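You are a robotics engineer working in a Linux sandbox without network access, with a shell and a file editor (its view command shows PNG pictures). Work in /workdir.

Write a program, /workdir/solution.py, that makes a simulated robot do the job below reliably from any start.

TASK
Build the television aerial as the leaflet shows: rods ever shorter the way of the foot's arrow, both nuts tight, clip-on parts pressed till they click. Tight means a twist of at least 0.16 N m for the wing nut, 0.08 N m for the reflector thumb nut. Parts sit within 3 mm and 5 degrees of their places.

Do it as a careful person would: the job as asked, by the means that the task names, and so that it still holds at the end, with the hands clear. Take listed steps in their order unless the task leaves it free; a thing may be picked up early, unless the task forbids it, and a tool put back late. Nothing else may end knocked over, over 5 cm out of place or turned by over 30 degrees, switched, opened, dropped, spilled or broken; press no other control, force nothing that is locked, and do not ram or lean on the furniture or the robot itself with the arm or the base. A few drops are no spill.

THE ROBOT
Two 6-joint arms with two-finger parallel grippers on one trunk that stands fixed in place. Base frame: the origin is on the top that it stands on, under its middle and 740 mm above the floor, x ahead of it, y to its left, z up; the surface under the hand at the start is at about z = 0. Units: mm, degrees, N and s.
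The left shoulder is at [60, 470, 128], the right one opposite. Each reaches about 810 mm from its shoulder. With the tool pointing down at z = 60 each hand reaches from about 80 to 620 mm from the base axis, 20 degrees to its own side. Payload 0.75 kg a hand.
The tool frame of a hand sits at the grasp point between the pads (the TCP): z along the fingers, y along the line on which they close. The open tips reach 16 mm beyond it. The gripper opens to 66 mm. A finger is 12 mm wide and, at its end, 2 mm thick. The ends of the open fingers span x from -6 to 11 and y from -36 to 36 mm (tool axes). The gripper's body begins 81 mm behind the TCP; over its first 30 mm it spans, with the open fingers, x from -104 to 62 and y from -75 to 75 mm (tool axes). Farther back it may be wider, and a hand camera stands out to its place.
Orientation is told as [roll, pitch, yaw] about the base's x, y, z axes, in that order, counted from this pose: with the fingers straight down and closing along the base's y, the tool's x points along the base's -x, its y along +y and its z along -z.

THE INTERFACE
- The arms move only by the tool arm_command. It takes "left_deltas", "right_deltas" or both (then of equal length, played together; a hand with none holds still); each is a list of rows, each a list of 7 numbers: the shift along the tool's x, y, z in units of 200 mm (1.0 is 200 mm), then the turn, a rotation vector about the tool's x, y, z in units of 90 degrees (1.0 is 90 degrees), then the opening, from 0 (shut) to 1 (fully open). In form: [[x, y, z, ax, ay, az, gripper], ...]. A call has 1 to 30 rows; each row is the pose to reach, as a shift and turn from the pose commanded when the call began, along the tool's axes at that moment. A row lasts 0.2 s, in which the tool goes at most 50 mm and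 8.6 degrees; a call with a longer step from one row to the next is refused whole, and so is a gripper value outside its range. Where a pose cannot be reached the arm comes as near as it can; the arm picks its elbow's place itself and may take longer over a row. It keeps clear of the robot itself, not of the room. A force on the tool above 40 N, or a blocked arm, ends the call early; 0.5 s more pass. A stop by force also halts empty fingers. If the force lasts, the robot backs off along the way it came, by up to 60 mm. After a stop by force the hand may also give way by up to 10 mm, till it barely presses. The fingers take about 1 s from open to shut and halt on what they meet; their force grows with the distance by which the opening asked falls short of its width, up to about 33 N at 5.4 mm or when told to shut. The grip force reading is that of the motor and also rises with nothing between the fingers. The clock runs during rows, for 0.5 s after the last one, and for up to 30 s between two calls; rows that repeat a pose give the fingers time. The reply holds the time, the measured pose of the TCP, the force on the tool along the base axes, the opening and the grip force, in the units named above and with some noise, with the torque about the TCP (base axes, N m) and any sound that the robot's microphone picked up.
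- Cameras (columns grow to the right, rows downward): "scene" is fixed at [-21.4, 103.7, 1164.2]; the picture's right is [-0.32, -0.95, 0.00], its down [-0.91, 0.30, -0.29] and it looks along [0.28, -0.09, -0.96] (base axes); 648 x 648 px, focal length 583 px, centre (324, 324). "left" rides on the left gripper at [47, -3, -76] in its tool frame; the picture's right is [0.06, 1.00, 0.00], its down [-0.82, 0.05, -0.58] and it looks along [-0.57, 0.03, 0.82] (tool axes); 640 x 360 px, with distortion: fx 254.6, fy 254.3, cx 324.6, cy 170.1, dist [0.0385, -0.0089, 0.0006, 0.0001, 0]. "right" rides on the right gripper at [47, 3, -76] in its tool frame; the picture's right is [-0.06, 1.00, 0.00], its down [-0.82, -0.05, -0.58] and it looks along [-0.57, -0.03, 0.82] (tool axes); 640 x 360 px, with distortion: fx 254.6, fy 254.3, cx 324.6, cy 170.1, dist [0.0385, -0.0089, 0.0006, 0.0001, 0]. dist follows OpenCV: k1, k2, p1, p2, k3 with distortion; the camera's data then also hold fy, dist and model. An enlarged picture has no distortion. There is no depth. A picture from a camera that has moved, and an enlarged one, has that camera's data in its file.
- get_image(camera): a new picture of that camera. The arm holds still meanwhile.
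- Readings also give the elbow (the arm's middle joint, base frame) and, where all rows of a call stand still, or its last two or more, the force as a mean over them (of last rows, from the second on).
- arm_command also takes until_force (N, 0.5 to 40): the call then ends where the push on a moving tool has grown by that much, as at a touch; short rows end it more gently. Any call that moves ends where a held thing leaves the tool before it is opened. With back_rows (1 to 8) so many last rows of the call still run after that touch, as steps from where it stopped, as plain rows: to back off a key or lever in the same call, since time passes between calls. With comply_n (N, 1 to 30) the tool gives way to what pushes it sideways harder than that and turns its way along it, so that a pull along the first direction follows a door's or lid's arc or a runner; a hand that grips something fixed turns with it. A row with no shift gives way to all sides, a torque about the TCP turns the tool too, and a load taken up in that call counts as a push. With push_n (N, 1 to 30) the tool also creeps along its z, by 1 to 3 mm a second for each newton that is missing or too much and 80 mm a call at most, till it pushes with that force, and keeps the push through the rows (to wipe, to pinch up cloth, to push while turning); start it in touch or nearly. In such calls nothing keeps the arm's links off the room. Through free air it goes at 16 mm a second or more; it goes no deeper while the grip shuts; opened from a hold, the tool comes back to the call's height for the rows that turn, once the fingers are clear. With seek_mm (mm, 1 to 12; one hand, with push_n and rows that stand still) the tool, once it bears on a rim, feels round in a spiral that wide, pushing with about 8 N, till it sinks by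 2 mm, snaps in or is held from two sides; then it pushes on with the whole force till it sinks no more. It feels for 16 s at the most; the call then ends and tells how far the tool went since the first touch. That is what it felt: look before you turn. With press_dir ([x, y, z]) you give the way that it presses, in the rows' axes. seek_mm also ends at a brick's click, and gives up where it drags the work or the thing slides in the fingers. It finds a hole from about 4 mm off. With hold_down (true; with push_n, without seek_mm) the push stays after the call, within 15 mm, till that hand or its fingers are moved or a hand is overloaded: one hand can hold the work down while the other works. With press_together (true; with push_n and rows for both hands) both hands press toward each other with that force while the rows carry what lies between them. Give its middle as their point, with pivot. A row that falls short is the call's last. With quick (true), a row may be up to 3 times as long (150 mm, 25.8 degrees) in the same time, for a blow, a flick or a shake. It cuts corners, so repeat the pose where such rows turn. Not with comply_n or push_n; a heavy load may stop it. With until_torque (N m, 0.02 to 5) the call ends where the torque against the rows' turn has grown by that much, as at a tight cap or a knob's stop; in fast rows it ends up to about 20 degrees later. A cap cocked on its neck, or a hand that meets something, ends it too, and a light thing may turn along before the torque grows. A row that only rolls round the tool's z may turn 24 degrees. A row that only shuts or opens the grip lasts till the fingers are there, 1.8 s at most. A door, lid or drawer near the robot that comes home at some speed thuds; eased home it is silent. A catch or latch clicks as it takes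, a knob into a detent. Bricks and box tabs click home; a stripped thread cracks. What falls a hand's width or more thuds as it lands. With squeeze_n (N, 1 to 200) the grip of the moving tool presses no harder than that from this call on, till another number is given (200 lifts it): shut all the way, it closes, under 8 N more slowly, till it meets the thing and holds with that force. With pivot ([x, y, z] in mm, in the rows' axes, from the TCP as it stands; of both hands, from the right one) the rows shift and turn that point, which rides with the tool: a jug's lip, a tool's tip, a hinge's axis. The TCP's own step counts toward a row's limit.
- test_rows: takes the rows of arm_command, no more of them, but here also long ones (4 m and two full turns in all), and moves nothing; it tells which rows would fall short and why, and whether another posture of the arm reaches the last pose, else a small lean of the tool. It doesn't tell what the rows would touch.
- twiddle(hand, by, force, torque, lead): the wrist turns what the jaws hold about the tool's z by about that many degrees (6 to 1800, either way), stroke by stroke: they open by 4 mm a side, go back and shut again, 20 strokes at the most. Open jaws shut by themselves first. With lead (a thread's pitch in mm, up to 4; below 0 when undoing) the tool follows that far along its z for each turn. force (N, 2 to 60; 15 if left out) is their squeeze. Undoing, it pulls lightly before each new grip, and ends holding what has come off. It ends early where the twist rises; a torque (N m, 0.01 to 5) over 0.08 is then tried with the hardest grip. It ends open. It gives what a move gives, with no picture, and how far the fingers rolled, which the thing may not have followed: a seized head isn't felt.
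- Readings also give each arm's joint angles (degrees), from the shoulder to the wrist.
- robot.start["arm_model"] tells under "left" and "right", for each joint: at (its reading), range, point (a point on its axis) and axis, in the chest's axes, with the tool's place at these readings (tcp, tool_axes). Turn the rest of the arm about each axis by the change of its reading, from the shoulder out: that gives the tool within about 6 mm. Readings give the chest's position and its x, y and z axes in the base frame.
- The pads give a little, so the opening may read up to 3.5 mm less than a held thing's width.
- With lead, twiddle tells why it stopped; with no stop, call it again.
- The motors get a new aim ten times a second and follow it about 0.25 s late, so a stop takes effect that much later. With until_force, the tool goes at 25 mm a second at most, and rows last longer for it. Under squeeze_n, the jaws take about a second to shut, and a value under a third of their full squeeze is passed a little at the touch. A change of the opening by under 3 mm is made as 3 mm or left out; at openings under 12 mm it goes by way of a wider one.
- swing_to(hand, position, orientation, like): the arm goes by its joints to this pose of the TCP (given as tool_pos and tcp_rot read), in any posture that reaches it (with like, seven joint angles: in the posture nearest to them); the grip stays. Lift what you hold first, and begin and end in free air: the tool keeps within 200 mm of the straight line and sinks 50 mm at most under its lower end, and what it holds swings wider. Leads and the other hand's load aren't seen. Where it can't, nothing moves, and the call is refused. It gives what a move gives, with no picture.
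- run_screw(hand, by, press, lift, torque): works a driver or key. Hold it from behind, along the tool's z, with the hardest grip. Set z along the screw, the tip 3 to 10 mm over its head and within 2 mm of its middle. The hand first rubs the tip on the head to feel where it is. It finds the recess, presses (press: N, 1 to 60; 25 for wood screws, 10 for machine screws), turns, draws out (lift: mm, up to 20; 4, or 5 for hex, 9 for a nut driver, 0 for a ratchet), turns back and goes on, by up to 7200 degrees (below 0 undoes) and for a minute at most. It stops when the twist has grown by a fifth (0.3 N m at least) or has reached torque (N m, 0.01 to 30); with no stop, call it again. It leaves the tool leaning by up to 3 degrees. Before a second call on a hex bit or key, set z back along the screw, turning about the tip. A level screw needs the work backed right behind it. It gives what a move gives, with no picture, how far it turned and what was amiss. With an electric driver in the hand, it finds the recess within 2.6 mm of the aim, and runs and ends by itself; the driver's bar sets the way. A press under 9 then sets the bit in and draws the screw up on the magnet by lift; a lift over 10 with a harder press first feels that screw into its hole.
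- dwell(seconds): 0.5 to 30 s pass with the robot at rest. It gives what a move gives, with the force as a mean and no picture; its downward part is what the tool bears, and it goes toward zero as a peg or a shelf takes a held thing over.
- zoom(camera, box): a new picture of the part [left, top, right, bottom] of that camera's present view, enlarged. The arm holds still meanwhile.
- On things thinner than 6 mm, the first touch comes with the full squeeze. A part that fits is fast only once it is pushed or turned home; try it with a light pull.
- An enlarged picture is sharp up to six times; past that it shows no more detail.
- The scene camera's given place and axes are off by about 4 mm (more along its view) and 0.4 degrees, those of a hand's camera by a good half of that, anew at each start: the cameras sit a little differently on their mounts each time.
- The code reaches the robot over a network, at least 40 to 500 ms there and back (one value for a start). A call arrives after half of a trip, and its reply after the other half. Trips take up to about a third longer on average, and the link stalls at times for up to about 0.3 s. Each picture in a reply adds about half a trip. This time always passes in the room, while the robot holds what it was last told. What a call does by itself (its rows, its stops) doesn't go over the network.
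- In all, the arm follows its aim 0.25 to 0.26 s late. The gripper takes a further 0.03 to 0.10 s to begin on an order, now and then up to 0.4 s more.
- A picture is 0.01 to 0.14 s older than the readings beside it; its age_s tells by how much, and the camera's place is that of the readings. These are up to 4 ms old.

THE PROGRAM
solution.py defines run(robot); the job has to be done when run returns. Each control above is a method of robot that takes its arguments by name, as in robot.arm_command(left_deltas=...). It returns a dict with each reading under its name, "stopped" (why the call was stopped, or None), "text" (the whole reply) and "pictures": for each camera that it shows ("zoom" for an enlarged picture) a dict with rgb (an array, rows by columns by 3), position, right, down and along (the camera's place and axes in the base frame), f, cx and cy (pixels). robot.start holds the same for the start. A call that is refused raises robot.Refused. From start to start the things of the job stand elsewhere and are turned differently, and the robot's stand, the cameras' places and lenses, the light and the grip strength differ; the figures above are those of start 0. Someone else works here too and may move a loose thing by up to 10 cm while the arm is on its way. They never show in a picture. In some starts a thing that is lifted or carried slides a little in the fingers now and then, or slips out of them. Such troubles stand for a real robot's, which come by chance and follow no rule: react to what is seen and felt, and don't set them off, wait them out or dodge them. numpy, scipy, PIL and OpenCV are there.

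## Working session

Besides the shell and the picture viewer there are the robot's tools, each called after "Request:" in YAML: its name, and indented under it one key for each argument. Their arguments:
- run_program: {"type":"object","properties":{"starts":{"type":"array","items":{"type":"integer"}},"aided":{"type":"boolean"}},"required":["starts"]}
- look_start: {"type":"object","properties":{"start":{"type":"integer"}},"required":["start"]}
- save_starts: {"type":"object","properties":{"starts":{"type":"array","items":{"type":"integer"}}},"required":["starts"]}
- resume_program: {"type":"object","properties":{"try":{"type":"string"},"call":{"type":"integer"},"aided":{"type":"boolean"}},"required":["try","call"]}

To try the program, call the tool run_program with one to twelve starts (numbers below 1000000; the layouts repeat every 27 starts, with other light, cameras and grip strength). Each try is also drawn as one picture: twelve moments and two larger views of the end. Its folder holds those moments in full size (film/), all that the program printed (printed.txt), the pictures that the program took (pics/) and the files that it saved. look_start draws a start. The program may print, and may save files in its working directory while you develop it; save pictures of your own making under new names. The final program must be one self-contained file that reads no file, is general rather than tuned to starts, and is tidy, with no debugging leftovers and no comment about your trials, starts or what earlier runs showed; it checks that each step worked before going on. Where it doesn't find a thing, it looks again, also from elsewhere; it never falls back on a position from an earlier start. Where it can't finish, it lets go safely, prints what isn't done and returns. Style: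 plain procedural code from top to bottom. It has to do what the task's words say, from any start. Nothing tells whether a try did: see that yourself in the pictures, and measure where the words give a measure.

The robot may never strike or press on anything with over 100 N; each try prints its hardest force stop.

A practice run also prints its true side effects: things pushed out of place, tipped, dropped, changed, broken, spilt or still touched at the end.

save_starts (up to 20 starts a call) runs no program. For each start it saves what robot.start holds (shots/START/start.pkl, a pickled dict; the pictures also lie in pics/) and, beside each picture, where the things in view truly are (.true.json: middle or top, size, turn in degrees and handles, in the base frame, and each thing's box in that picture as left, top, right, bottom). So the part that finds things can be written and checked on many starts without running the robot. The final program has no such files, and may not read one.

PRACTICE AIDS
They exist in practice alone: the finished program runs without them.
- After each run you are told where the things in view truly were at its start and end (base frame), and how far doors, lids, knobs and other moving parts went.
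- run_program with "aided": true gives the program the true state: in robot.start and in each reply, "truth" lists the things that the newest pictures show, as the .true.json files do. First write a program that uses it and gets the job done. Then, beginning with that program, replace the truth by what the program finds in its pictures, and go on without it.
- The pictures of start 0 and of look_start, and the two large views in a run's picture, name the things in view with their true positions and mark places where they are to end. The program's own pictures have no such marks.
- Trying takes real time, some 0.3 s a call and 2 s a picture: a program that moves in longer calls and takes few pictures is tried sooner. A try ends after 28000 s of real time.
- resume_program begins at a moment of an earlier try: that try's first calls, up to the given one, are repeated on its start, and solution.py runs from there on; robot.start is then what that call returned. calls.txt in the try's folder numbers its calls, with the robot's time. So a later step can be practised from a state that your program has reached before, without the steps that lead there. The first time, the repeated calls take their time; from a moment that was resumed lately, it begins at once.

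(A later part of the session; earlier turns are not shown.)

```bash
cd /workdir; ls runs/050_start146 | grep -v '^o0' | head -30; tail -25 runs/050_start146/log.txt | cut -c1-220; echo ---; cat runs/050_start146/printed.txt | tail -30; tail -5 runs/050_start146/calls.txt | cut -c1-300; free -m; dmesg 2>/dev/null | tail -20
```

```text
calls.txt
ck_boom.pkl
ck_clamp.pkl
ck_mast.pkl
ck_survey.pkl
film
film.png
log.txt
pics
printed.txt
solution.py
tape.pkl
[207]   observe Q0.98  right d[ 0.21  0.34 -1.23]/0.1 clamp:0.98x440 moved [ 0.25  0.09 -0.14]/0.2
[209]   settle 1 calls, miss [ 0.12 -0.23 -0.13] 0.2 bias [ 0.05 -0.09  0.06  0.01 -0.09  0.  ] F [0.1 0.1 0.6]
[210]   settle 1 calls, miss [-0.47  0.3  -0.58] 0.2 bias [ 0.05 -0.09  0.06  0.01 -0.09  0.  ] F [ 0.  -0.3 -1.8]
[214]   observe Q0.99  right d[-0.09 -0.39  1.58]/0.2 clamp:0.99x404 
[214]      grip [ 0.36 -0.05  0.64] [-0.19  0.   -0.2 ] width 21.4
[219] > lower_into_place right 0 4.0
[223]   observe Q0.66 69/69/43/66 left d[0.84 2.   3.27]/0.2 right d[ 0.63  0.34 -0.45]/0.2 boom:0.77x1568 mast:0.69x999 clamp:0.88x878 foot:0.79x993 
[223]      grip [ 0.31 -0.12  0.76] [ 0.22 -0.05 -0.06] width 21.4
[224]   settle 1 calls, miss [-0.69 -0.5   0.37] 0.0 bias [ 0.05 -0.07  0.1  -0.03 -0.12  0.04] F [ 1.   1.5 -0.8]
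[225]   offset clamp [0.14 0.18 2.83] [-0.03 -0.02  0.03]
[229]   observe Q0.74  left d[-0.35 -0.5  -0.31]/0.3 right d[-0.74 -0.48  0.56]/0.2 boom:0.80x1550 mast:0.74x822 clamp:0.89x660 foot:0.80x761 
[229]      grip [ 0.22 -0.02  0.91] [-0.35 -0.17 -0.11] width 21.4
[229]   offset clamp [ 0.5  -0.08  2.93] [ 0.5  -0.15  0.12]
[229] > let_go right 34
[235]   observe Q0.73  left d[ 0.75 -0.34 -1.53]/0.3 right d[ 0.51  0.06 -0.42]/0.1 boom:0.79x1546 mast:0.75x1018 clamp:0.87x938 foot:0.75x815 moved [ 0.22 -0.45 -0.64]/0.3
[235]   observe Q0.74  left d[ 0.11 -0.12 -0.05]/0.0 right d[ 0.1  -0.13 -0.08]/0.0 boom:0.80x1547 mast:0.75x1017 clamp:0.88x934 foot:0.75x815 moved [ 0.09 -0.12 -0.03]/0.1
[235]   SEAT clamp False [ 0.71 -0.01 -0.04] [-0.15 -0.15  0.09] 0.88
[235] checkpoint clamp
[235] > do_step wing nut 0
[235] > inspect wing nut
[240]   observe Q0.86  right d[-0.57 -0.15 -0.12]/0.1 wing nut:0.86x600 moved [-1.1  -0.03  0.05]/1.5
[240]   recognise wing nut {'score': 1.1, 'support': 0.9, 'colour': 0.69, 'shown': 1.0} off [1.1 1.4]
[240]   observe Q0.86  right d[0.01 0.08 0.06]/0.0 wing nut:0.86x600 moved [-0.04  0.01 -0.01]/0.5
[240] < inspect True
[241] > plan wing nut True
---
237 479.2 s arm_command
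238 480.7 s arm_command
239 480.9 s zoom
240 481.1 s zoom
241 483.3 s test_rows
               total        used        free      shared  buff/cache   available
Mem:            3984         390        3593          13         247        3593
Swap:              0           0           0
```

```bash
cd /workdir && cat tools/replay.py; cat tools/resurvey.py; cat src/30_vision.py
```

```text
from dev import *
def load_ck(path):
    d = pickle.load(open(path, "rb"))
    WORLD.clear(); WORLD.update({k: dict(v, shape=SHAPES[k]) for k, v in d["world"].items()})
    for h in HANDS: ARM[h].clear(); ARM[h].update(d["arm"][h])
    SCENE.update(d["scene"]); LIGHT.update(d["light"]); REJECTED[:] = d["rejected"]; FITTED[:] = d["fitted"]
def load_pic(f):
    j=json.load(open(f[:-4]+'.json')); j['rgb']=cv2.imread(f)[...,::-1]; return j
COL={'mast':(0,255,255),'foot':(0,255,0),'boom':(255,0,255)}
def big(view,box,k,bodies=None,gamma=0.55):
    x0,y0,x1,y1=box
    im=(255*(np.clip(view['image'][y0:y1,x0:x1,::-1],0,255)/255.)**gamma).astype(np.uint8)
    im=cv2.resize(im,None,fx=k,fy=k,interpolation=cv2.INTER_CUBIC)
    for n,b in WORLD.items():
        if bodies is not None and n not in bodies or not shows(view,b): continue
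        for u,v in outline(view,b,list(WORLD.values()),3000)[1]:
            cv2.circle(im,(int((u-x0+.5)*k),int((v-y0+.5)*k)),1,COL.get(n,(0,0,255)),-1)
    return im

def pic_of(run,call):
    """the picture taken by this call"""
    zs=[int(l.split()[0]) for l in open(f'/workdir/runs/{run}/calls.txt') if l.split()[-1] in('zoom','get_image')]
    fs=sorted((f for f in glob.glob(f'/workdir/runs/{run}/pics/*.png') if not os.path.basename(f).startswith('000_')),key=lambda f:int(os.path.basename(f).split('_')[0]))
    assert len(zs)==len(fs),(len(zs),len(fs))
    return load_pic(fs[zs.index(call)])

from tape import tape, replies
def load_state(d):
    WORLD.clear(); WORLD.update({k: dict(v, shape=SHAPES[k]) for k, v in d["world"].items()})
    for h in HANDS: ARM[h].clear(); ARM[h].update(d["arm"][h])
    SCENE.update(d["scene"]); LIGHT.update(d["light"]); REJECTED[:] = d["rejected"]; FITTED[:] = d["fitted"]; POOR_EYES[:] = d["poor"]; SHUNNED.update(d["shunned"])
def at_enter(run,n,fn):
    t=[t for t in tape(run) if t[0]=='enter' and t[1]<=n and t[2]==fn][-1]; load_state(t[4]); return t[3]
def at_observe(run,n,k=0):
    ts=[t for t in tape(run) if t[0]=='observe' and t[1]==n]; t=ts[k]; load_state(t[5]); cams={}; views=[]
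    for call,c in t[2]:
        cam=cams.setdefault(c['hand'],dict(c)); views.append(dict(make_view(pic_of(run,call),cam),blind=blind_spots(cam)))
    return views,t[3],t[4]
import dev
def no_guard(): dev.guard_allows=lambda *a: True
"""resurvey.py RUN...: replays the survey on the recorded pictures"""
import os; os.environ["OMP_NUM_THREADS"]="1"
import sys; sys.path.insert(0,'/workdir/tools')
from replay import *
import dev
class Tape:
    Refused=KeyError
    def __init__(s,run):
        s.run=run; s.r=replies(run); s.n=0
        first=s.r[min(k for k in s.r if s.r[k][1] and 'left_tool_pos' in s.r[k][1])][1]
        s.start=dict(first,pictures={c:load_pic(f'/workdir/runs/{run}/pics/000_{c}.png') for c in('scene','left','right')})
        zs=[int(l.split()[0]) for l in open(f'/workdir/runs/{run}/calls.txt') if l.split()[-1] in('zoom','get_image')]
        fs=sorted((f for f in glob.glob(f'/workdir/runs/{run}/pics/*.png') if not os.path.basename(f).startswith('000_')),key=lambda f:int(os.path.basename(f).split('_')[0]))
        s.pics=dict(zip(zs,fs))
    def to_picture(s):
        while s.r[s.n+1][0]!='zoom':
            s.n+=1
            if s.r[s.n][1] and 'left_tool_pos' in s.r[s.n][1]: take_readings(s.r[s.n][1])
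    def zoom(s,camera,box):
        s.to_picture(); s.n+=1; return {'pictures':{'zoom':dict(load_pic(s.pics[s.n]),call=s.n)}}
_make_view=dev.make_view
dev.make_view=lambda p,c: dict(_make_view(p,c),call=p.get('call'))
KEPT={}
_complete=dev.complete
def complete_(views,*a): KEPT['views']=views; return _complete(views,*a)
dev.complete=complete_
def resurvey(run):
    t=Tape(run); WORLD.clear(); LIGHT.clear(); REJECTED.clear(); FITTED[:]=['foot']
    connect(t)
    ck=pickle.load(open(f'/workdir/runs/{run}/ck_survey.pkl','rb'))
    for h in HANDS:
        p=t.start['pictures'][h]
    nominal={h:NOMINAL[h] for h in HANDS}
    for h in HANDS: ARM[h]['mount']=NOMINAL[h].copy()
    dev.rest=lambda hand: None
    def look(hand,aim,*a,**k):
        n=t.n
        while t.r[n+1][0]!='zoom': n+=1
        moved=[k for k in range(t.n+1,n+1) if t.r[k][0]=='arm_command']
        if not moved: return False
        t.to_picture(); ARM[hand]['width']=66; return True
    dev.go_and_look=look
    survey()
    return t,ck
s0=pickle.load(open('/workdir/shots/1/start.pkl','rb'))
NOMINAL={h:inv(tool_pose(s0[h+'_tool_pos'],s0[h+'_tcp_rot']))@camera_pose(s0['pictures'][h]) for h in HANDS}
def residuals(h):
    a=ARM[h]; return np.array([gap(inv(c['T'])@modelled_pose(h,c['q'],a['model'])@a['mount'],np.eye(4)) for c in a['samples']])
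def later_errors(run):
    """how far the model is from the tool poses measured later in the run, up to a common shift and yaw"""
    out=[]; obs=[t for t in tape(run) if t[0]=='observe']
    for t,u in zip(obs,obs[1:]):
        for h in {c['hand'] for _,c in t[2]}:
            q=[c['q'] for _,c in t[2] if c['hand']==h][0]; a=u[5]['arm'][h]
            if np.abs(a['trim']-np.eye(4)).max()>1e-6 and np.abs(a['q']-q).max()<15:
                out.append((h,a['trim']@modelled_pose(h,q,a['model'])@a['mount'],modelled_pose(h,q,ARM[h]['model'])@ARM[h]['mount']))
    A,B=(np.array([o[k][:3,3] for o in out]) for k in (1,2))
    G=lambda x: pose([x[0],x[1],0],rot(EZ,x[2]))
    x=least_squares(lambda x:(apply(G(x),B)-A).ravel(),np.zeros(3),loss='soft_l1').x
    return {h:np.array([gap(o[1],G(x)@o[2]) for o in out if o[0]==h]) for h in HANDS}
def pictures(path='/workdir/pics/m.png',hand='left'):
    ims=[cv2.resize(draw(v,list(WORLD.values())),(640,360)) for v in KEPT['views'] if v['camera'].get('hand')==hand and 'area' not in v]
    ims+=[ims[0]*0]*(len(ims)%2); cv2.imwrite(path,np.vstack([np.hstack(ims[i:i+2]) for i in range(0,len(ims),2)]))
if __name__=='__main__':
    for run in sys.argv[1:]:
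        t0=time.time()
        try: t,ck=resurvey(run)
        except Trouble as e: print(run,'TROUBLE',e); continue
        g=min((ck['world']['foot']['T']@pose(R=rot(EZ,a))@inv(WORLD['foot']['T']) for a in (0,180)),key=lambda g:gap(g,np.eye(4))[1])
        far={n:round(float(np.linalg.norm(apply(g,middle(b))-apply(ck['world'][n]['T'],b['shape']['centre'])))) for n,b in WORLD.items() if n in ck['world'] and n in STEPS}
        e=later_errors(run)
        print(run,*('%s n%d res %4.1f later %.1f %.1f/%.2f |'%(h[0],len(ARM[h]['samples']),residuals(h)[:,0].max(),*np.percentile(e[h][:,0],[50,90]),np.percentile(e[h][:,1],90)) for h in HANDS),'arrow %.2f/%.2f'%tuple(arrow_shows(KEPT['views'],WORLD['foot']['T']@pose(R=rot(EZ,a))) for a in(0,180)),'missing',*missing(),{n:d for n,d in far.items() if d>7} or '',flush=True)

# ---------------------------------------------------------------- seeing: fit the edges of known shapes to pictures
# A body is a dict with a pose "T" and a "shape"; a camera is a dict with a pose "T".

def camera_pose(picture):
    axes = np.column_stack([picture["right"], picture["down"], picture["along"]])
    return pose(picture["position"], Rotation.from_matrix(axes).as_matrix())


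def make_view(picture, camera):
    image = cv2.GaussianBlur(np.asarray(picture["rgb"], np.float32), (0, 0), 0.8)
    slope = np.linalg.norm(image[::3, 2::3][:, :-1] - image[::3, :-2:3][:, :-1], axis=2) / 2
    grain = np.median(slope / (image[::3, 2::3][:, :-1].mean(2) + 30))
    return {"camera": camera, "f": picture["f"], "centre": np.array([picture["cx"], picture["cy"]]) - 0.5,
            "image": image, "size": np.array(image.shape[1::-1]), "faint": max(0.008, 2.0 * grain)}


def project(view, points):
    """Pixels of points that are given in the camera's frame."""
    return view["centre"] + view["f"] * points[..., :2] / np.maximum(points[..., 2:], 1e-3)


def hidden(points, eye, body, grow):
    """Which of the points (room frame) the body hides from the eye."""
    back = inv(body["T"])
    points, eye, shape = apply(back, points), apply(back, eye), body["shape"]
    rays = points - eye
    share = np.clip((shape["centre"] - eye) @ rays.T / np.sum(rays * rays, 1), 0, 1)
    near = np.linalg.norm(eye + share[:, None] * rays - shape["centre"], axis=1) < shape["radius"] + grow + 1
    out = np.zeros(len(points), bool)
    if near.any():
        normals, offsets = shape["planes"][:, :3].astype(np.float32), (shape["planes"][:, 3] + grow).astype(np.float32)
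        start = points[near].astype(np.float32) @ normals.T - offsets
        fall = start - (normals @ eye.astype(np.float32) - offsets)
        cross = start / np.where(np.abs(fall) < 1e-6, np.float32(1e-6), fall)
        enter = np.maximum.reduceat(np.where(fall >= 0, cross, np.float32(0)), shape["first"], axis=1)
        leave = np.minimum.reduceat(np.where(fall < 0, cross, np.float32(1)), shape["first"], axis=1)
        out[near] = np.any(np.minimum(leave, 1) > np.maximum(enter, 0), axis=1)
    return out


def blind(view):
    """The parts of the robot that hide things in the view; some of them ride with the camera."""
    return [dict(body, T=view["camera"]["T"] @ body["T"]) if "rides" in body else body for body in view.get("blind", ())]


def outline(view, body, others=(), most=300, border=4):
    """The body's visible edge samples: their indices, pixels, normals in the picture and depths."""
    shape = body["shape"]
    M = inv(view["camera"]["T"]) @ body["T"]
    eye = inv(M)[:3, 3]
    rays = eye - shape["points"]
    fa, fb = np.einsum("ij,ij->i", rays, shape["na"]) > 0, np.einsum("ij,ij->i", rays, shape["nb"]) > 0
    index = np.flatnonzero(np.where(shape["smooth"], fa != fb, fa | fb))
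    local = apply(M, shape["points"][index])
    pixels = project(view, local)
    tangents = project(view, local + 0.1 * shape["along"][index] @ M[:3, :3].T) - pixels
    length = np.linalg.norm(tangents, axis=1)
    keep = (local[:, 2] > 20) & np.all((pixels > border) & (pixels < view["size"] - 1 - border), 1)
    keep = np.flatnonzero(keep & (length * local[:, 2] > 0.025 * view["f"]))
    keep = keep[::1 + len(keep) // (2 * most)]
    points, eye = apply(body["T"], shape["points"][index[keep]]), view["camera"]["T"][:3, 3]
    free = ~hidden(points, eye, body, -0.06)
    for other in [*others, *blind(view)]:
        if other is not body and free.any():
            free[free] = ~hidden(points[free], eye, other, other.get("halo", -0.3))
    keep = keep[free]
    keep = keep[np.unique(np.linspace(0, len(keep) - 1, min(most, len(keep))).astype(int))]
    normals = tangents[keep, ::-1] * [1, -1] / length[keep, None]
    return index[keep], pixels[keep], normals, local[keep, 2]


def edges_across(view, pixels, normals, reach):
    """The four strongest edges along each normal: their offsets and strengths (0 to 1)."""
    steps = np.arange(-reach - 2, reach + 3, dtype=np.float32)
    aside = np.array([-2.5, 0, 2.5])[None, :, None, None] * (normals[:, ::-1] * [1, -1])[:, None, None, :]
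    grid = pixels[:, None, None, :] + aside + steps[None, None, :, None] * normals[:, None, None, :]
    profile = cv2.remap(view["image"], grid.reshape(-1, len(steps), 2).astype(np.float32), None, cv2.INTER_LINEAR,
                        borderMode=cv2.BORDER_REPLICATE).reshape(len(pixels), 3, len(steps), 3).mean(1)
    slope = np.linalg.norm(profile[:, 2:] - profile[:, :-2], axis=2) / 2
    before, here, after = slope[:, :-2], slope[:, 1:-1], slope[:, 2:]
    contrast = np.where((here >= before) & (here > after), here / (profile[:, 2:-2].mean(2) + 30), 0)
    offsets = steps[2:-2] + (after - before) / np.maximum(2 * (2 * here - before - after), 1e-6)
    best = np.argsort(-contrast, axis=1)[:, :4]
    contrast = np.take_along_axis(contrast, best, 1)
    strength = contrast ** 2 / (contrast ** 2 + (2 * view["faint"]) ** 2)
    return np.take_along_axis(offsets, best, 1), strength * (0.5 + 0.5 * contrast / (contrast[:, :1] + 1e-6))


def edge_maps(view, shrink):
    """For eight directions, how near each pixel of the shrunk picture is to an edge with that normal."""
    if ("edges", shrink) not in view:
        image = cv2.resize(view["image"], None, fx=1 / shrink, fy=1 / shrink, interpolation=cv2.INTER_AREA)
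        level = 8 * (cv2.blur(image, (3, 3)).mean(2) + 30)
        gx, gy = cv2.Sobel(image, cv2.CV_32F, 1, 0), cv2.Sobel(image, cv2.CV_32F, 0, 1)
        c, s = (gx * gx - gy * gy).sum(2) / level ** 2, 2 * (gx * gy).sum(2) / level ** 2
        power = np.hypot(c, s) + 1e-9
        strength = power / (power + (2.5 * view["faint"] * shrink ** 0.5) ** 2)
        strength *= power / cv2.dilate(power, np.ones((3, 3)))
        maps = []
        for angle in np.arange(8) * np.pi / 4:
            response = strength * np.maximum((c * float(np.cos(angle)) + s * float(np.sin(angle))) / power, 0) ** 2
            near = np.maximum(response, 0.8 * cv2.dilate(response, np.ones((3, 3))))
            maps.append(np.maximum(near, 0.45 * cv2.dilate(response, np.ones((5, 5)))))
        view["edges", shrink] = np.array(maps, np.float32)
    return view["edges", shrink]


def slide_scores(maps, layers, pixels, reach, size):
    """The mean of the maps under the pixels, for every shift of up to reach pixels."""
    total = np.zeros((2 * reach + 1, 2 * reach + 1), np.float32)
    width, height = map(int, size)
    for layer, (u, v) in zip(layers.tolist(), np.round(pixels).astype(int).tolist()):
        u0, v0, u1, v1 = max(u - reach, 0), max(v - reach, 0), min(u + reach + 1, width), min(v + reach + 1, height)
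        if u1 > u0 and v1 > v0:
            total[v0 - v + reach:v1 - v + reach, u0 - u + reach:u1 - u + reach] += maps[layer][v0:v1, u0:u1]
    return total / max(len(pixels), 1)


def directions(normals):
    return np.round(np.arctan2(normals[:, 1], normals[:, 0]) * 8 / np.pi).astype(int) % 8


def best_shift(view, pixels, normals, reach):
    """The shift of up to reach pixels that lays the samples on edges best."""
    shrink = 2 if reach < 40 else 3 if reach < 90 else 4
    small = int(reach / shrink) + 1
    maps = edge_maps(view, shrink)
    scores = slide_scores(maps, directions(normals), (pixels + 0.5) / shrink - 0.5, small, maps.shape[:0:-1])
    steps = np.arange(-small, small + 1)
    scores -= 0.06 * np.hypot(*np.meshgrid(steps, steps)) / small
    v, u = np.unravel_index(np.argmax(scores), scores.shape)
    return np.array([steps[u], steps[v]]) * shrink


def cross_matrix(v):
    return np.array([[0, -v[2], v[1]], [v[2], 0, -v[0]], [-v[1], v[0], 0]])


def tie(a, b, mm, degrees, relative=None):
    """What is known beforehand: b stays at its pose relative to a (or to the room) within so much."""
    if relative is None:
        relative = b["T"].copy() if a is None else inv(a["T"]) @ b["T"]
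    return a, b, relative, 1 / np.concatenate([np.broadcast_to(mm, 3), np.radians(np.broadcast_to(degrees, 3))])


def solve_poses(matches, ties, free, blur):
    """One Gauss-Newton step on the free poses; edges count by how near they are, on the scale blur."""
    slot = {id(node): slice(6 * i, 6 * i + 6) for i, node in enumerate(free)}
    H, g = 1e-9 * np.eye(6 * len(free)), np.zeros(6 * len(free))

    def add(terms, residual, weight):
        terms = [(slot[id(node)], J) for node, J in terms if id(node) in slot]
        for rows, J in terms:
            g[rows] += J.T @ (weight * residual)
            for columns, K in terms:
                H[rows, columns] += J.T @ (weight[:, None] * K)

    for m in matches:
        view, body, normals = m["view"], m["body"], m["normals"]
        M = inv(view["camera"]["T"]) @ body["T"]
        local = apply(M, m["points"])
        scale = view["f"] / local[:, 2]
        miss = np.sum(project(view, local) * normals, 1)[:, None] - m["at"]
        sigma = np.hypot(0.6, body["shape"]["haze"][m["index"]] * scale)
        off = miss if m["guide"] is None else m["guide"][:, None] - m["at"]
        odds = m["strength"] * np.exp(-0.5 * (off / np.maximum(sigma, blur * m["reach"])[:, None]) ** 2)
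        residual = np.sum(odds * miss, 1) / (odds.sum(1) + 1e-9)
        m.update(guide=None, weight=odds.sum(1) / (odds.sum(1) + 0.15), residual=residual, sigma=sigma)
        G = scale[:, None] * np.column_stack([normals, -np.sum(normals * local[:, :2], 1) / local[:, 2]])
        B = G @ M[:3, :3]
        weight = m["weight"] / (9 * np.maximum(sigma, 0.5 * blur * m["reach"]) ** 2)
        add([(body, np.hstack([B, np.cross(m["points"], B)])), (view["camera"], np.hstack([-G, np.cross(G, local)]))],
            residual, weight)
        m["terms"] = (B, G, local, weight)
    for a, b, relative, stiffness in ties:
        error = inv(relative if a is None else a["T"] @ relative) @ b["T"]
        back = inv(relative)
        R = back[:3, :3]
        lever = np.block([[R, cross_matrix(back[:3, 3]) @ R], [np.zeros((3, 3)), R]])
        add([(b, np.eye(6)), (a, -lever)], np.concatenate([error[:3, 3], rotvec(error)]), stiffness ** 2)
    step = -np.linalg.solve(H, g)
    for node in free:
        d = step[slot[id(node)]]
        node["T"] = node["T"] @ pose(d[:3], cv2.Rodrigues(d[3:])[0])
    return H


def outlines(views, bodies, others, most, search):
    """Each body's outline in each view, slid by up to search mm onto the edges there; a "group" slides as one."""
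    for view in views:
        groups = {}
        for body in bodies:
            line = outline(view, body, others, most)
            if len(line[0]) >= 8:
                groups.setdefault(body.get("group", id(body)), []).append((body, *line))
        for group in groups.values():
            pixels, normals, depths = (np.concatenate([line[k] for line in group]) for k in (2, 3, 4))
            shift = best_shift(view, pixels, normals, search * view["f"] / np.median(depths)) if search else 0
            for body, index, pixels, normals, depths in group:
                yield view, body, index, pixels + shift, normals, np.max(body["shape"]["haze"][index] * view["f"] / depths)


def support(matches):
    """Which share of the edges has been found, where the few across a long thing count as much as the many along it."""
    found, counts = np.zeros((2, len(matches), 6))
    for i, m in enumerate(matches):
        sector = np.round(np.arctan2(m["normals"][:, 1], m["normals"][:, 0]) * 6 / np.pi).astype(int) % 6
        found[i], counts[i] = np.bincount(sector, m["weight"] > 0.5, 6), np.bincount(sector, minlength=6)
    return np.sum(found / (counts + 12)) / (np.sum(counts / (counts + 12)) + 1e-6)


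def fit(views, bodies, free, ties, others=(), search=0.0, rounds=(10, 5, 3), most=300):
    """Moves the free bodies and cameras till the bodies' edges lie on the pictures' edges.

    Notes in each body which share of its edges was "matched", out of how many "seen", and their "support"."""
    others = list(others) + [b for b in bodies if not any(b is o for o in others)]
    for turn, reach in enumerate(rounds):
        matches = []
        for view, body, index, pixels, normals, haze in outlines(views, bodies, others, most, search * (turn == 0)):
            offsets, strength = edges_across(view, pixels, normals, max(reach, min(int(2 * haze) + 2, 10)))
            guide = np.sum(pixels * normals, 1)
            matches.append({"view": view, "body": body, "points": body["shape"]["points"][index], "index": index,
                            "normals": normals, "at": guide[:, None] + offsets, "strength": strength,
                            "guide": guide, "reach": reach})
        for blur in (0.5, 0.4, 0.3, 0.2):
            information = solve_poses(matches, ties, free, blur)
    for body in bodies:
        own = [m for m in matches if m["body"] is body]
        weights = np.concatenate([m["weight"] for m in own] + [[]])
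        body.update(seen=len(weights), matched=np.sum(weights > 0.5) / max(len(weights), 1), support=support(own))
    return information, matches
```

```bash
cd /workdir && cat src/40_space.py src/50_arm.py
```

```text
# ---------------------------------------------------------------- the room, and what would touch what

WORLD = {}                             # name -> body, for all that stands on the bench
ARM = {hand: {} for hand in HANDS}     # what is known of each arm
FINGERS = {s: make_shape(finger_pieces(s, FINGER_HULL)) for s in (1, -1)}
FINGERS_SEEN = {s: make_shape(finger_pieces(s, FINGER_AS_SEEN)) for s in (1, -1)}
FINGERTIPS = {s: make_shape(finger_pieces(s, FINGER_AS_SEEN[:2])) for s in (1, -1)}
PALM = make_shape([block(46, 152, (-108, -70), "black"), block((20, 57), 26, (-88, -66), "black"),
                   block((-105, -20), 54, (-132, -90), "black"), post(0, -235, -105, 76, "black", sides=8)], 5.0)
TURNING_PALM = make_shape([post(0, -135, -66, 215, "black", sides=12), post(0, -235, -135, 76, "black", sides=8)], 8.0)
UPPER_LINK = make_shape([tube((0, 0, 60), (0, 0, 300), 84, "black", sides=8),
                         tube((-20, 0, 300), (100, 0, 300), 100, "black", sides=8)], 15.0)
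LOWER_LINK = make_shape([tube((0, 0, 0), (0, 0, 215), 70, "black", sides=8)], 10.0)
ARM_BASE = make_shape([post(0, 0, 14, 220, "black", sides=8), post(0, 14, 80, 144, "black", sides=8),
                       post(0, 80, 165, 130, "black", sides=8), block((-195, -60), 105, (0, 78), "black")], 5.0)
TRUNK = make_shape([post(0, 0, 55, 115, "black", sides=8), tube((0, 0, 30), (-150, 0, 760), 70, "black", sides=8)], 10.0)
WALLS = make_shape([block((-900, -835), (-700, 500), (0, 900), "white"), block(1800, (440, 500), (0, 900), "white")], 100.0)


def body_at(T, shape, **more):
    return {"T": T, "shape": shape, **more}


def robot_stands():
    stands = {hand: small_pose(ARM[hand]["model"][9:15]) for hand in HANDS}
    return [body_at(stands["left"], TRUNK)] + [body_at(T @ pose(SHOULDER[hand] * [1, 1, 0]), ARM_BASE) for hand, T in stands.items()]


def fixtures():
    """What stands in the way besides the things on the bench."""
    return robot_stands() + ([body_at(WORLD["board"]["T"], WALLS)] if "board" in WORLD else [])


def finger_bodies(T, width, shapes=FINGERS):
    return [body_at(T @ pose(EY * s * width / 2), shape) for s, shape in shapes.items()]


def link_bodies(hand, q):
    model = ARM[hand]["model"]
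    stand, frames = small_pose(model[9:15]), links(hand, q + joint_errors(model, q))
    return [body_at(stand @ frames[1], UPPER_LINK), body_at(stand @ frames[2], LOWER_LINK)]


def arm_bodies(hand):
    """The arm as it stands now, without what it holds."""
    arm = ARM[hand]
    return finger_bodies(arm["T"], arm["width"]) + [body_at(arm["T"], PALM)] + link_bodies(hand, arm["q"])


def standing(*but):
    """The things on the bench that no hand holds, but for the named ones."""
    held = [arm["held"] for arm in ARM.values()]
    return [body for name, body in WORLD.items() if name not in but and name not in held]


def middle(body):
    return apply(body["T"], body["shape"]["centre"])


def lowest(body):
    return (body["shape"]["corners"] @ body["T"][2, :3]).min() + body["T"][2, 3]


def clearance(movers, obstacles, enough):
    """The least gap between the two lists of bodies (below zero: overlap), told up to enough."""
    least = enough
    if not obstacles:
        return least
    centres = np.array([middle(b) for b in obstacles])
    radii = np.array([b["shape"]["radius"] for b in obstacles])
    for mover in movers:
        apart = np.linalg.norm(centres - middle(mover), axis=1) - radii - mover["shape"]["radius"]
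        for i in np.flatnonzero(apart < enough):
            for a, b in ((mover, obstacles[i]), (obstacles[i], mover)):
                shape, reach = b["shape"], max(least, 0)
                points = apply(inv(b["T"]) @ a["T"], a["shape"]["probes"])
                points = points[np.all((points > shape["low"] - reach) & (points < shape["high"] + reach), 1)]
                if len(points):
                    least = min(least, depth_outside(shape, points).min())
    return least


def keeps_clear(hand, q, T, width, obstacles, margin, bulk):
    """Whether the fingers at T keep the margin from all things, and the rest of the arm in the posture q the bulk's."""
    fingers, palm, (upper, lower) = finger_bodies(T, width), body_at(T, PALM), link_bodies(hand, q)
    return (min(map(lowest, fingers)) > min(margin, 0.8) and lowest(palm) > bulk
            and clearance(fingers, obstacles, margin) >= margin and clearance([palm], obstacles, bulk) >= bulk
            and clearance([upper, lower], [b for b in obstacles if b["shape"] is not ARM_BASE], bulk) >= bulk
            and (q[4] < 60 or clearance([palm], [lower], 5) >= 5) and (q[2] < 130 or clearance([palm], [upper], 5) >= 5))


def hand_fits(hand, T, width, obstacles, margin, bulk=None):
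    """Whether the hand reaches T and keeps clear there."""
    q = joints_for(hand, T)
    return joint_room(q) > 0 and keeps_clear(hand, q, T, width, obstacles, margin, margin + 6 if bulk is None else bulk)


# ---------------------------------------------------------------- moving the arms
# Poses are true ones in the room; joint angles are as the motors read them.

RIG = {"heard": ""}
FULL_WIDTH = 66.0
PAD = np.array([3.0, 0.0, 16.0])   # the middle of the fingers' ends, in the tool's frame
REST = np.array([-8.0, -42.0, 122.0, 0.0, 95.0, 0.0])
STIFFNESS = np.array([43.0, 265.0, 227.0, 10.0, 37.0, 10.4])  # N m per radian
MODEL_SPREAD = np.array([3.0] * 6 + [0.5] * 3 + [12, 12, 2, 0.2, 0.2, 0.4] + [2, 2, 2, 0.3, 0.3, 0.3])


class Trouble(Exception):
    """A step has not worked."""


def small_pose(six):
    return pose(six[:3], cv2.Rodrigues(np.radians(six[3:]))[0])


def joint_errors(model, q):
    """What the joints truly stand at beyond their readings: a fixed part, and a droop under the arm's weight."""
    upper, fore = np.sin(np.radians(q[..., 1] + 11)), np.sin(np.radians(q[..., 1] + q[..., 2]))
    tool, none = np.sin(np.radians(q[..., 1] + q[..., 2] + q[..., 4])), np.zeros_like(upper)
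    droop = [none, model[6] * (0.6 * upper + 0.4 * fore), model[7] * fore, none, model[8] * tool, none]
    return model[:6] + np.stack(droop, -1)


def modelled_pose(hand, q, model):
    return small_pose(model[9:15]) @ links(hand, q + joint_errors(model, q))[-1] @ small_pose(model[15:])


def pose_for(hand, q):
    return ARM[hand]["trim"] @ modelled_pose(hand, q, ARM[hand]["model"])


def joints_for(hand, T):
    model = ARM[hand]["model"]
    q = posture(hand, inv(ARM[hand]["trim"] @ small_pose(model[9:15])) @ T @ inv(small_pose(model[15:])))
    return q - joint_errors(model, q - joint_errors(model, q))


def update_pose(hand):
    arm = ARM[hand]
    arm["T"] = pose_for(hand, arm["q"])
    if arm["held"]:
        WORLD[arm["held"]]["T"] = arm["T"] @ arm["grip"]


def forget_trim(hand):
    """Drops the correction that the camera has given to the hand's pose: it holds only near where it was measured."""
    ARM[hand]["trim"] = np.eye(4)
    update_pose(hand)


def take_readings(reply):
    RIG["heard"] += str(reply.get("heard", ""))
    for hand, arm in ARM.items():
        arm["q"] = posture(hand, tool_pose(reply[hand + "_tool_pos"], reply[hand + "_tcp_rot"]))
        arm["width"] = reply[hand + "_grip_width"]
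        arm["force"] = np.array(reply.get(hand + "_mean force", reply[hand + "_wrist_force"]))
        arm["torque"] = np.array(reply[hand + "_ft_torque"])
        update_pose(hand)
    return reply


def connect(robot):
    RIG["robot"] = robot
    for hand, arm in ARM.items():
        arm.update(model=np.zeros(len(MODEL_SPREAD)), trim=np.eye(4), held=None, hold=None, among=None, opening=FULL_WIDTH, known=False,
                   bias=np.zeros(6), samples=[])
    take_readings(robot.start)
    for hand, arm in ARM.items():
        lose_command(hand)
        arm["mount"] = inv(arm["T"]) @ camera_pose(robot.start["pictures"][hand])
    RIG["arms at start"] = arm_bodies("left") + arm_bodies("right") + fixtures()


def command_for(hand, q, way=0):
    """The command at which the joints come to rest at q, after turning this way (-1, 0 or 1 each) against friction."""
    reach = np.sin(np.radians(q[1] + 11))
    sag, sticking = np.array([0, 0.58 + 0.9 * reach, 0.37, 0, 0.05, 0]), np.array([0.17, 0.46 + 0.58 * reach, 0.37, 0.16, 0.16, 0.17])
    return q - sag - ARM[hand]["bias"] + sticking * way


def lose_command(hand):
    """After a stop or a feeling move, the arm's command is only known to be near where the arm stands."""
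    arm = ARM[hand]
    arm.update(goal=arm["q"], sent=command_for(hand, arm["q"]), known=False)


def row_for(start, T, opening):
    step = inv(start) @ T
    return [*(step[:3, 3] / 200), *(rotvec(step) / (np.pi / 2)), opening / FULL_WIDTH]


def play(hand, commands, **options):
    """Sends joint commands as rows of tool poses, with rows in between where a step is too long."""
    arm = ARM[hand]
    while len(commands):
        start, rows = links(hand, arm["sent"])[-1], []
        q, T = arm["sent"], start
        while len(commands) and len(rows) < 30 and gap(start, T)[1] < 150:
            mm, degrees = gap(T, links(hand, commands[0])[-1])
            only_roll = np.allclose(q[:5], commands[0][:5])
            parts = int(max(mm / 40, degrees / (22 if only_roll or options.get("quick") else 7.5))) + 1
            q = q + (commands[0] - q) / parts
            commands = commands[1:] if parts == 1 else commands
            T = links(hand, q)[-1]
            rows.append(row_for(start, T, arm["opening"]))
        reply = take_readings(RIG["robot"].arm_command(**{hand + "_deltas": rows}, **options))
        arm["sent"] = q
        if reply["stopped"]:
            lose_command(hand)
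            raise Trouble(f"the {hand} arm was stopped: {reply['stopped']}")


def leading(hand, postures):
    """Commands that take the joints through the postures, each a little ahead by what friction holds back."""
    turned, way, commands = ARM[hand]["q"], np.zeros(6), []
    for q in postures:
        moved = np.abs(q - turned) > (0.06, 0.15, 0.15, 0.1, 0.12, 0.1)
        way, turned = np.where(moved, np.sign(q - turned), way), np.where(moved, q, turned)
        commands.append(command_for(hand, q, way))
    return commands


def follow(hand, postures, free=True):
    """Goes through the postures and eases off at the end, so that the joints do not creep on."""
    arm, commands = ARM[hand], leading(hand, postures)
    arm["goal"] = postures[-1]
    play(hand, commands + commands[-1:] * 2 + [command_for(hand, postures[-1])])
    miss = arm["q"] - postures[-1]
    if free and arm["known"]:
        arm["bias"] = arm["bias"] + 0.1 * np.clip(miss, -0.4, 0.4)
    elif free:
        arm["sent"] = arm["sent"] + 0.6 * np.clip(miss, -1.5, 1.5)


def line_postures(hand, start, end, pace):
    mm, degrees = gap(start, end)
    count = int(max(mm, 4 * degrees) / pace) + 1
    return list(joints_for(hand, np.array([between(start, end, (i + 1) / count) for i in range(count)])))


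def move(hand, T, pace=8.0, free=True):
    """Goes to T in a straight line, at pace mm a row; free tells that nothing is touched there."""
    postures = line_postures(hand, pose_for(hand, ARM[hand]["goal"]), T, pace)
    if joint_room(np.array(postures)).min() < -4:
        raise Trouble(f"the {hand} arm does not reach that far")
    follow(hand, postures, free)


def settle(hand, T, within, free=True):
    """Goes to T, and again while the fingertips miss it by more than so many mm along the tool's axes."""
    for tries in range(6):
        miss = apply(inv(T) @ ARM[hand]["T"], PAD) - PAD
        if tries == 5 or np.all(np.abs(miss) < within) and gap(T, ARM[hand]["T"])[1] < 2.5:
            return miss
        if tries == 2:
            regain_command(hand)
        move(hand, T, 3.0, free)


def set_fingers(hand, width, **options):
    arm, width = ARM[hand], float(np.clip(width, 0, FULL_WIDTH))
    if width != arm["opening"] or width > arm["width"] + 5:
        arm["opening"] = width
        play(hand, [arm["sent"]] * 2, **options)


def regain_command(hand):
    """Tells the arm anew which pose to hold, since commands that build on each other drift."""
    arm = ARM[hand]
    q = command_for(hand, arm["q"])
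    T = links(hand, q)[-1]
    try:
        reply = take_readings(RIG["robot"].swing_to(hand=hand, position=T[:3, 3].tolist(), like=np.insert(q, 2, 0).tolist(),
                                                    orientation=tool_angles(T).tolist()))
    except RIG["robot"].Refused:
        return
    arm.update(goal=arm["q"], sent=q, known=not reply["stopped"])


def guard_allows(hand, T, back):
    """Near the robot's own body, asks whether the arm would go to T, coming along its fingers from so far back."""
    if clearance(finger_bodies(T, 30) + [body_at(T, PALM)], robot_stands(), 90) >= 90:
        return True
    ends = [command_for(hand, joints_for(hand, T @ pose(-mm * EZ))) for mm in (back, -8)]
    postures = np.vstack([np.linspace(ARM[hand]["sent"], raised(hand, ends[0], 110, -50), 11), ends])
    poses = links(hand, postures)[-1]
    rows = np.array([row_for(poses[0], T, 30) for T in poses[1:]])
    for before, row in zip(rows, rows[1:]):
        row[3:6] = min(row[3:6], row[3:6] - 4 * unit(row[3:6]), key=lambda turn: np.linalg.norm(turn - before[3:6]))
    try:
        short = RIG["robot"].test_rows(**{hand + "_deltas": rows.tolist()}).get(hand + " hand would fall short", "")
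    except RIG["robot"].Refused:
        return False
    return "other arm" in short or not any(row in short.split("(")[0] for row in ("11", "12"))


def joint_line(hand, a, b, spacing):
    """Postures from a to b, so close that no part of the hand or its load goes further than spacing."""
    arm = ARM[hand]
    lever = max(110, WORLD[arm["held"]]["shape"]["radius"]) if arm["held"] else 110
    poses = links(hand, np.linspace(a, b, 5))[-1]
    length = sum(mm + lever * np.radians(degrees) for mm, degrees in map(gap, poses, poses[1:]))
    return np.linspace(a, b, int(length / spacing) + 2)[1:]


def arm_at(hand, q):
    """The fingers, the palm and the two links of the arm in this posture, and then what it holds."""
    arm, T = ARM[hand], pose_for(hand, q)
    load = [body_at(T @ arm["grip"], SHAPES[arm["held"]])] if arm["held"] else []
    return finger_bodies(T, arm["width"]) + [body_at(T, PALM)] + link_bodies(hand, q) + load


def others_arm(hand):
    return arm_at(OTHER[hand], ARM[OTHER[hand]]["q"])


def posture_is_free(hand, q, room):
    """Whether the arm and its load keep so far from all things, and twice as far from the other arm."""
    obstacles, mine = standing() + fixtures(), arm_at(hand, q)
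    load = mine[5:]
    return (keeps_clear(hand, q, mine[2]["T"], ARM[hand]["width"], obstacles, room, room)
            and clearance(mine, others_arm(hand), 2 * room) >= 2 * room
            and (not load or lowest(load[0]) >= room and clearance(load, obstacles + mine[3:5], room) >= room))


def route_is_free(hand, route, ends, margin):
    """Whether the arm keeps the margin all the way; near the ends (poses of the tool) less will do."""
    qs = np.vstack([joint_line(hand, a, b, 14) for a, b in zip(route, route[1:])])
    poses = pose_for(hand, qs)
    for i in np.argsort(np.arange(1, len(qs) + 1) * 0.618 % 1):
        from_end = min(mm + 2 * degrees for mm, degrees in (gap(poses[i], end) for end in ends))
        if from_end > 3 and not posture_is_free(hand, qs[i], min(margin, 0.5 + 0.2 * from_end)):
            return False
    return True


def raised(hand, q, rise, inward):
    """The posture with the wrist higher and nearer to the shoulder, and the tool as level as it was."""
    T = links(hand, q)[-1]
    toward = unit((SHOULDER[hand] - T[:3, 3]) * [1, 1, 0])
    return np.clip(posture(hand, shifted(T, rise * EZ + inward * toward)), JOINT_RANGE[:, 0] + 1, JOINT_RANGE[:, 1] - 1)


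def explored_route(hand, start, end, tries):
    """Grows a tree of free moves from either end, till the two can be joined."""
    trees, ends, dice = ([[start]], [[end]]), pose_for(hand, np.array([start, end])), np.random.default_rng(0)
    weights = np.array([1, 1, 1, 0.5, 0.5, 0.35])
    for _ in range(tries):
        aim = start + dice.random(6) * (end - start) + dice.normal(size=6) * 22 / weights
        aim, ways = np.clip(aim, JOINT_RANGE[:, 0] + 1, JOINT_RANGE[:, 1] - 1), []
        for tree in trees:
            way = min(tree, key=lambda way: np.linalg.norm((aim - way[-1]) * weights))
            step = aim - way[-1]
            q = way[-1] + step * min(1, dice.uniform(5, 35) / np.linalg.norm(step * weights))
            if route_is_free(hand, [way[-1], q], ends, 8):
                tree.append(way + [q])
            ways.append(tree[-1] if tree[-1][-1] is q else way)
        if route_is_free(hand, [ways[0][-1], ways[1][-1]], ends, 8):
            return ways[0] + ways[1][::-1]
    return None


def find_route(hand, start, end, apart, tries):
    """Postures that lead from start to end: by the shortest of some plain detours, or else by exploring."""
    if joint_room(end) <= 0 or clearance(arm_at(hand, end), others_arm(hand), apart) < apart or not posture_is_free(hand, end, 0.5):
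        return None
    detours = [(0, 0), (50, 0), (100, 30), (160, 70), (60, 100), (220, 140), (140, 200), (120, -70)]
    ups, downs = ([[raised(hand, q, *detour)] if any(detour) else [] for detour in detours] for q in (start, end))
    routes = [[start] + a + b + [end] for a, b in itertools.product(ups, downs)]
    routes += [[start] + a + [np.r_[a[0][:5], end[5]]] + b + [end] for a, b in zip(ups[1:], downs[1:])]
    routes += [[start] + a + [np.r_[b[0][:5], start[5]]] + b + [end] for a, b in zip(ups[1:], downs[1:])]
    routes.sort(key=lambda route: np.abs(np.diff(route, axis=0))[:, :3].sum())
    ends = pose_for(hand, np.array([start, end]))
    free = (route for margin in (22, 10) for route in routes if route_is_free(hand, route, ends, margin))
    return next(free, None) or explored_route(hand, start, end, tries)


def try_travel(hand, T, tries=0, ask_for_way=True):
    """Takes the hand through free air to T; the other arm makes way if it has to. Tells whether there is a way."""
    arm, other = ARM[hand], OTHER[hand]
    end = joints_for(hand, T)
    if arm["known"] and np.abs(end - arm["goal"]).max() < 0.5:
        return True
    if np.linalg.norm(T[:3, 3] - arm["T"][:3, 3]) > 100:
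        forget_trim(hand)
        end = joints_for(hand, T)
    may_ask = ask_for_way and not ARM[other]["held"] and not ARM[other]["among"] and not resting(other)
    route = may_ask and find_route(hand, arm["goal"], end, 50, 0)
    if not route and may_ask:
        try_travel(other, rest_pose(other), tries, False)
    route = route or find_route(hand, arm["goal"], end, 18, tries)
    if not route:
        return False
    regain_command(hand)
    postures = []
    for a, b in zip(route, route[1:]):
        shares = np.linspace(0, 1, len(joint_line(hand, a, b, 24 if arm["held"] else 32)) + 3)[1:]
        postures += [a + (b - a) * (0.5 - 0.5 * np.cos(np.pi * t)) for t in shares]
    follow(hand, postures)
    if np.abs(arm["q"] - end).max() > 4:
        lose_command(hand)
        raise Trouble(f"the {hand} arm has not arrived")
    return True


def travel(hand, T):
    if not try_travel(hand, T, 400):
        raise Trouble(f"the {hand} arm has no free way")


def travel_to_any(hand, poses):
    """Takes the hand to the first of the poses to which there is a way, and opens it there. Tells whether there is one."""
    first, again = itertools.tee(itertools.islice((T for T in poses if guard_allows(hand, T, 0)), 6))
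    arrived = any(try_travel(hand, T) for T in first) or any(try_travel(hand, T, 150) for T in itertools.islice(again, 2))
    if arrived:
        set_fingers(hand, FULL_WIDTH)
    return arrived


def rest_pose(hand):
    return modelled_pose(hand, REST, ARM[hand]["model"])


def resting(hand):
    return np.abs(ARM[hand]["goal"] - REST).max() < 3


def rest(hand):
    if not resting(hand):
        travel(hand, rest_pose(hand))
```

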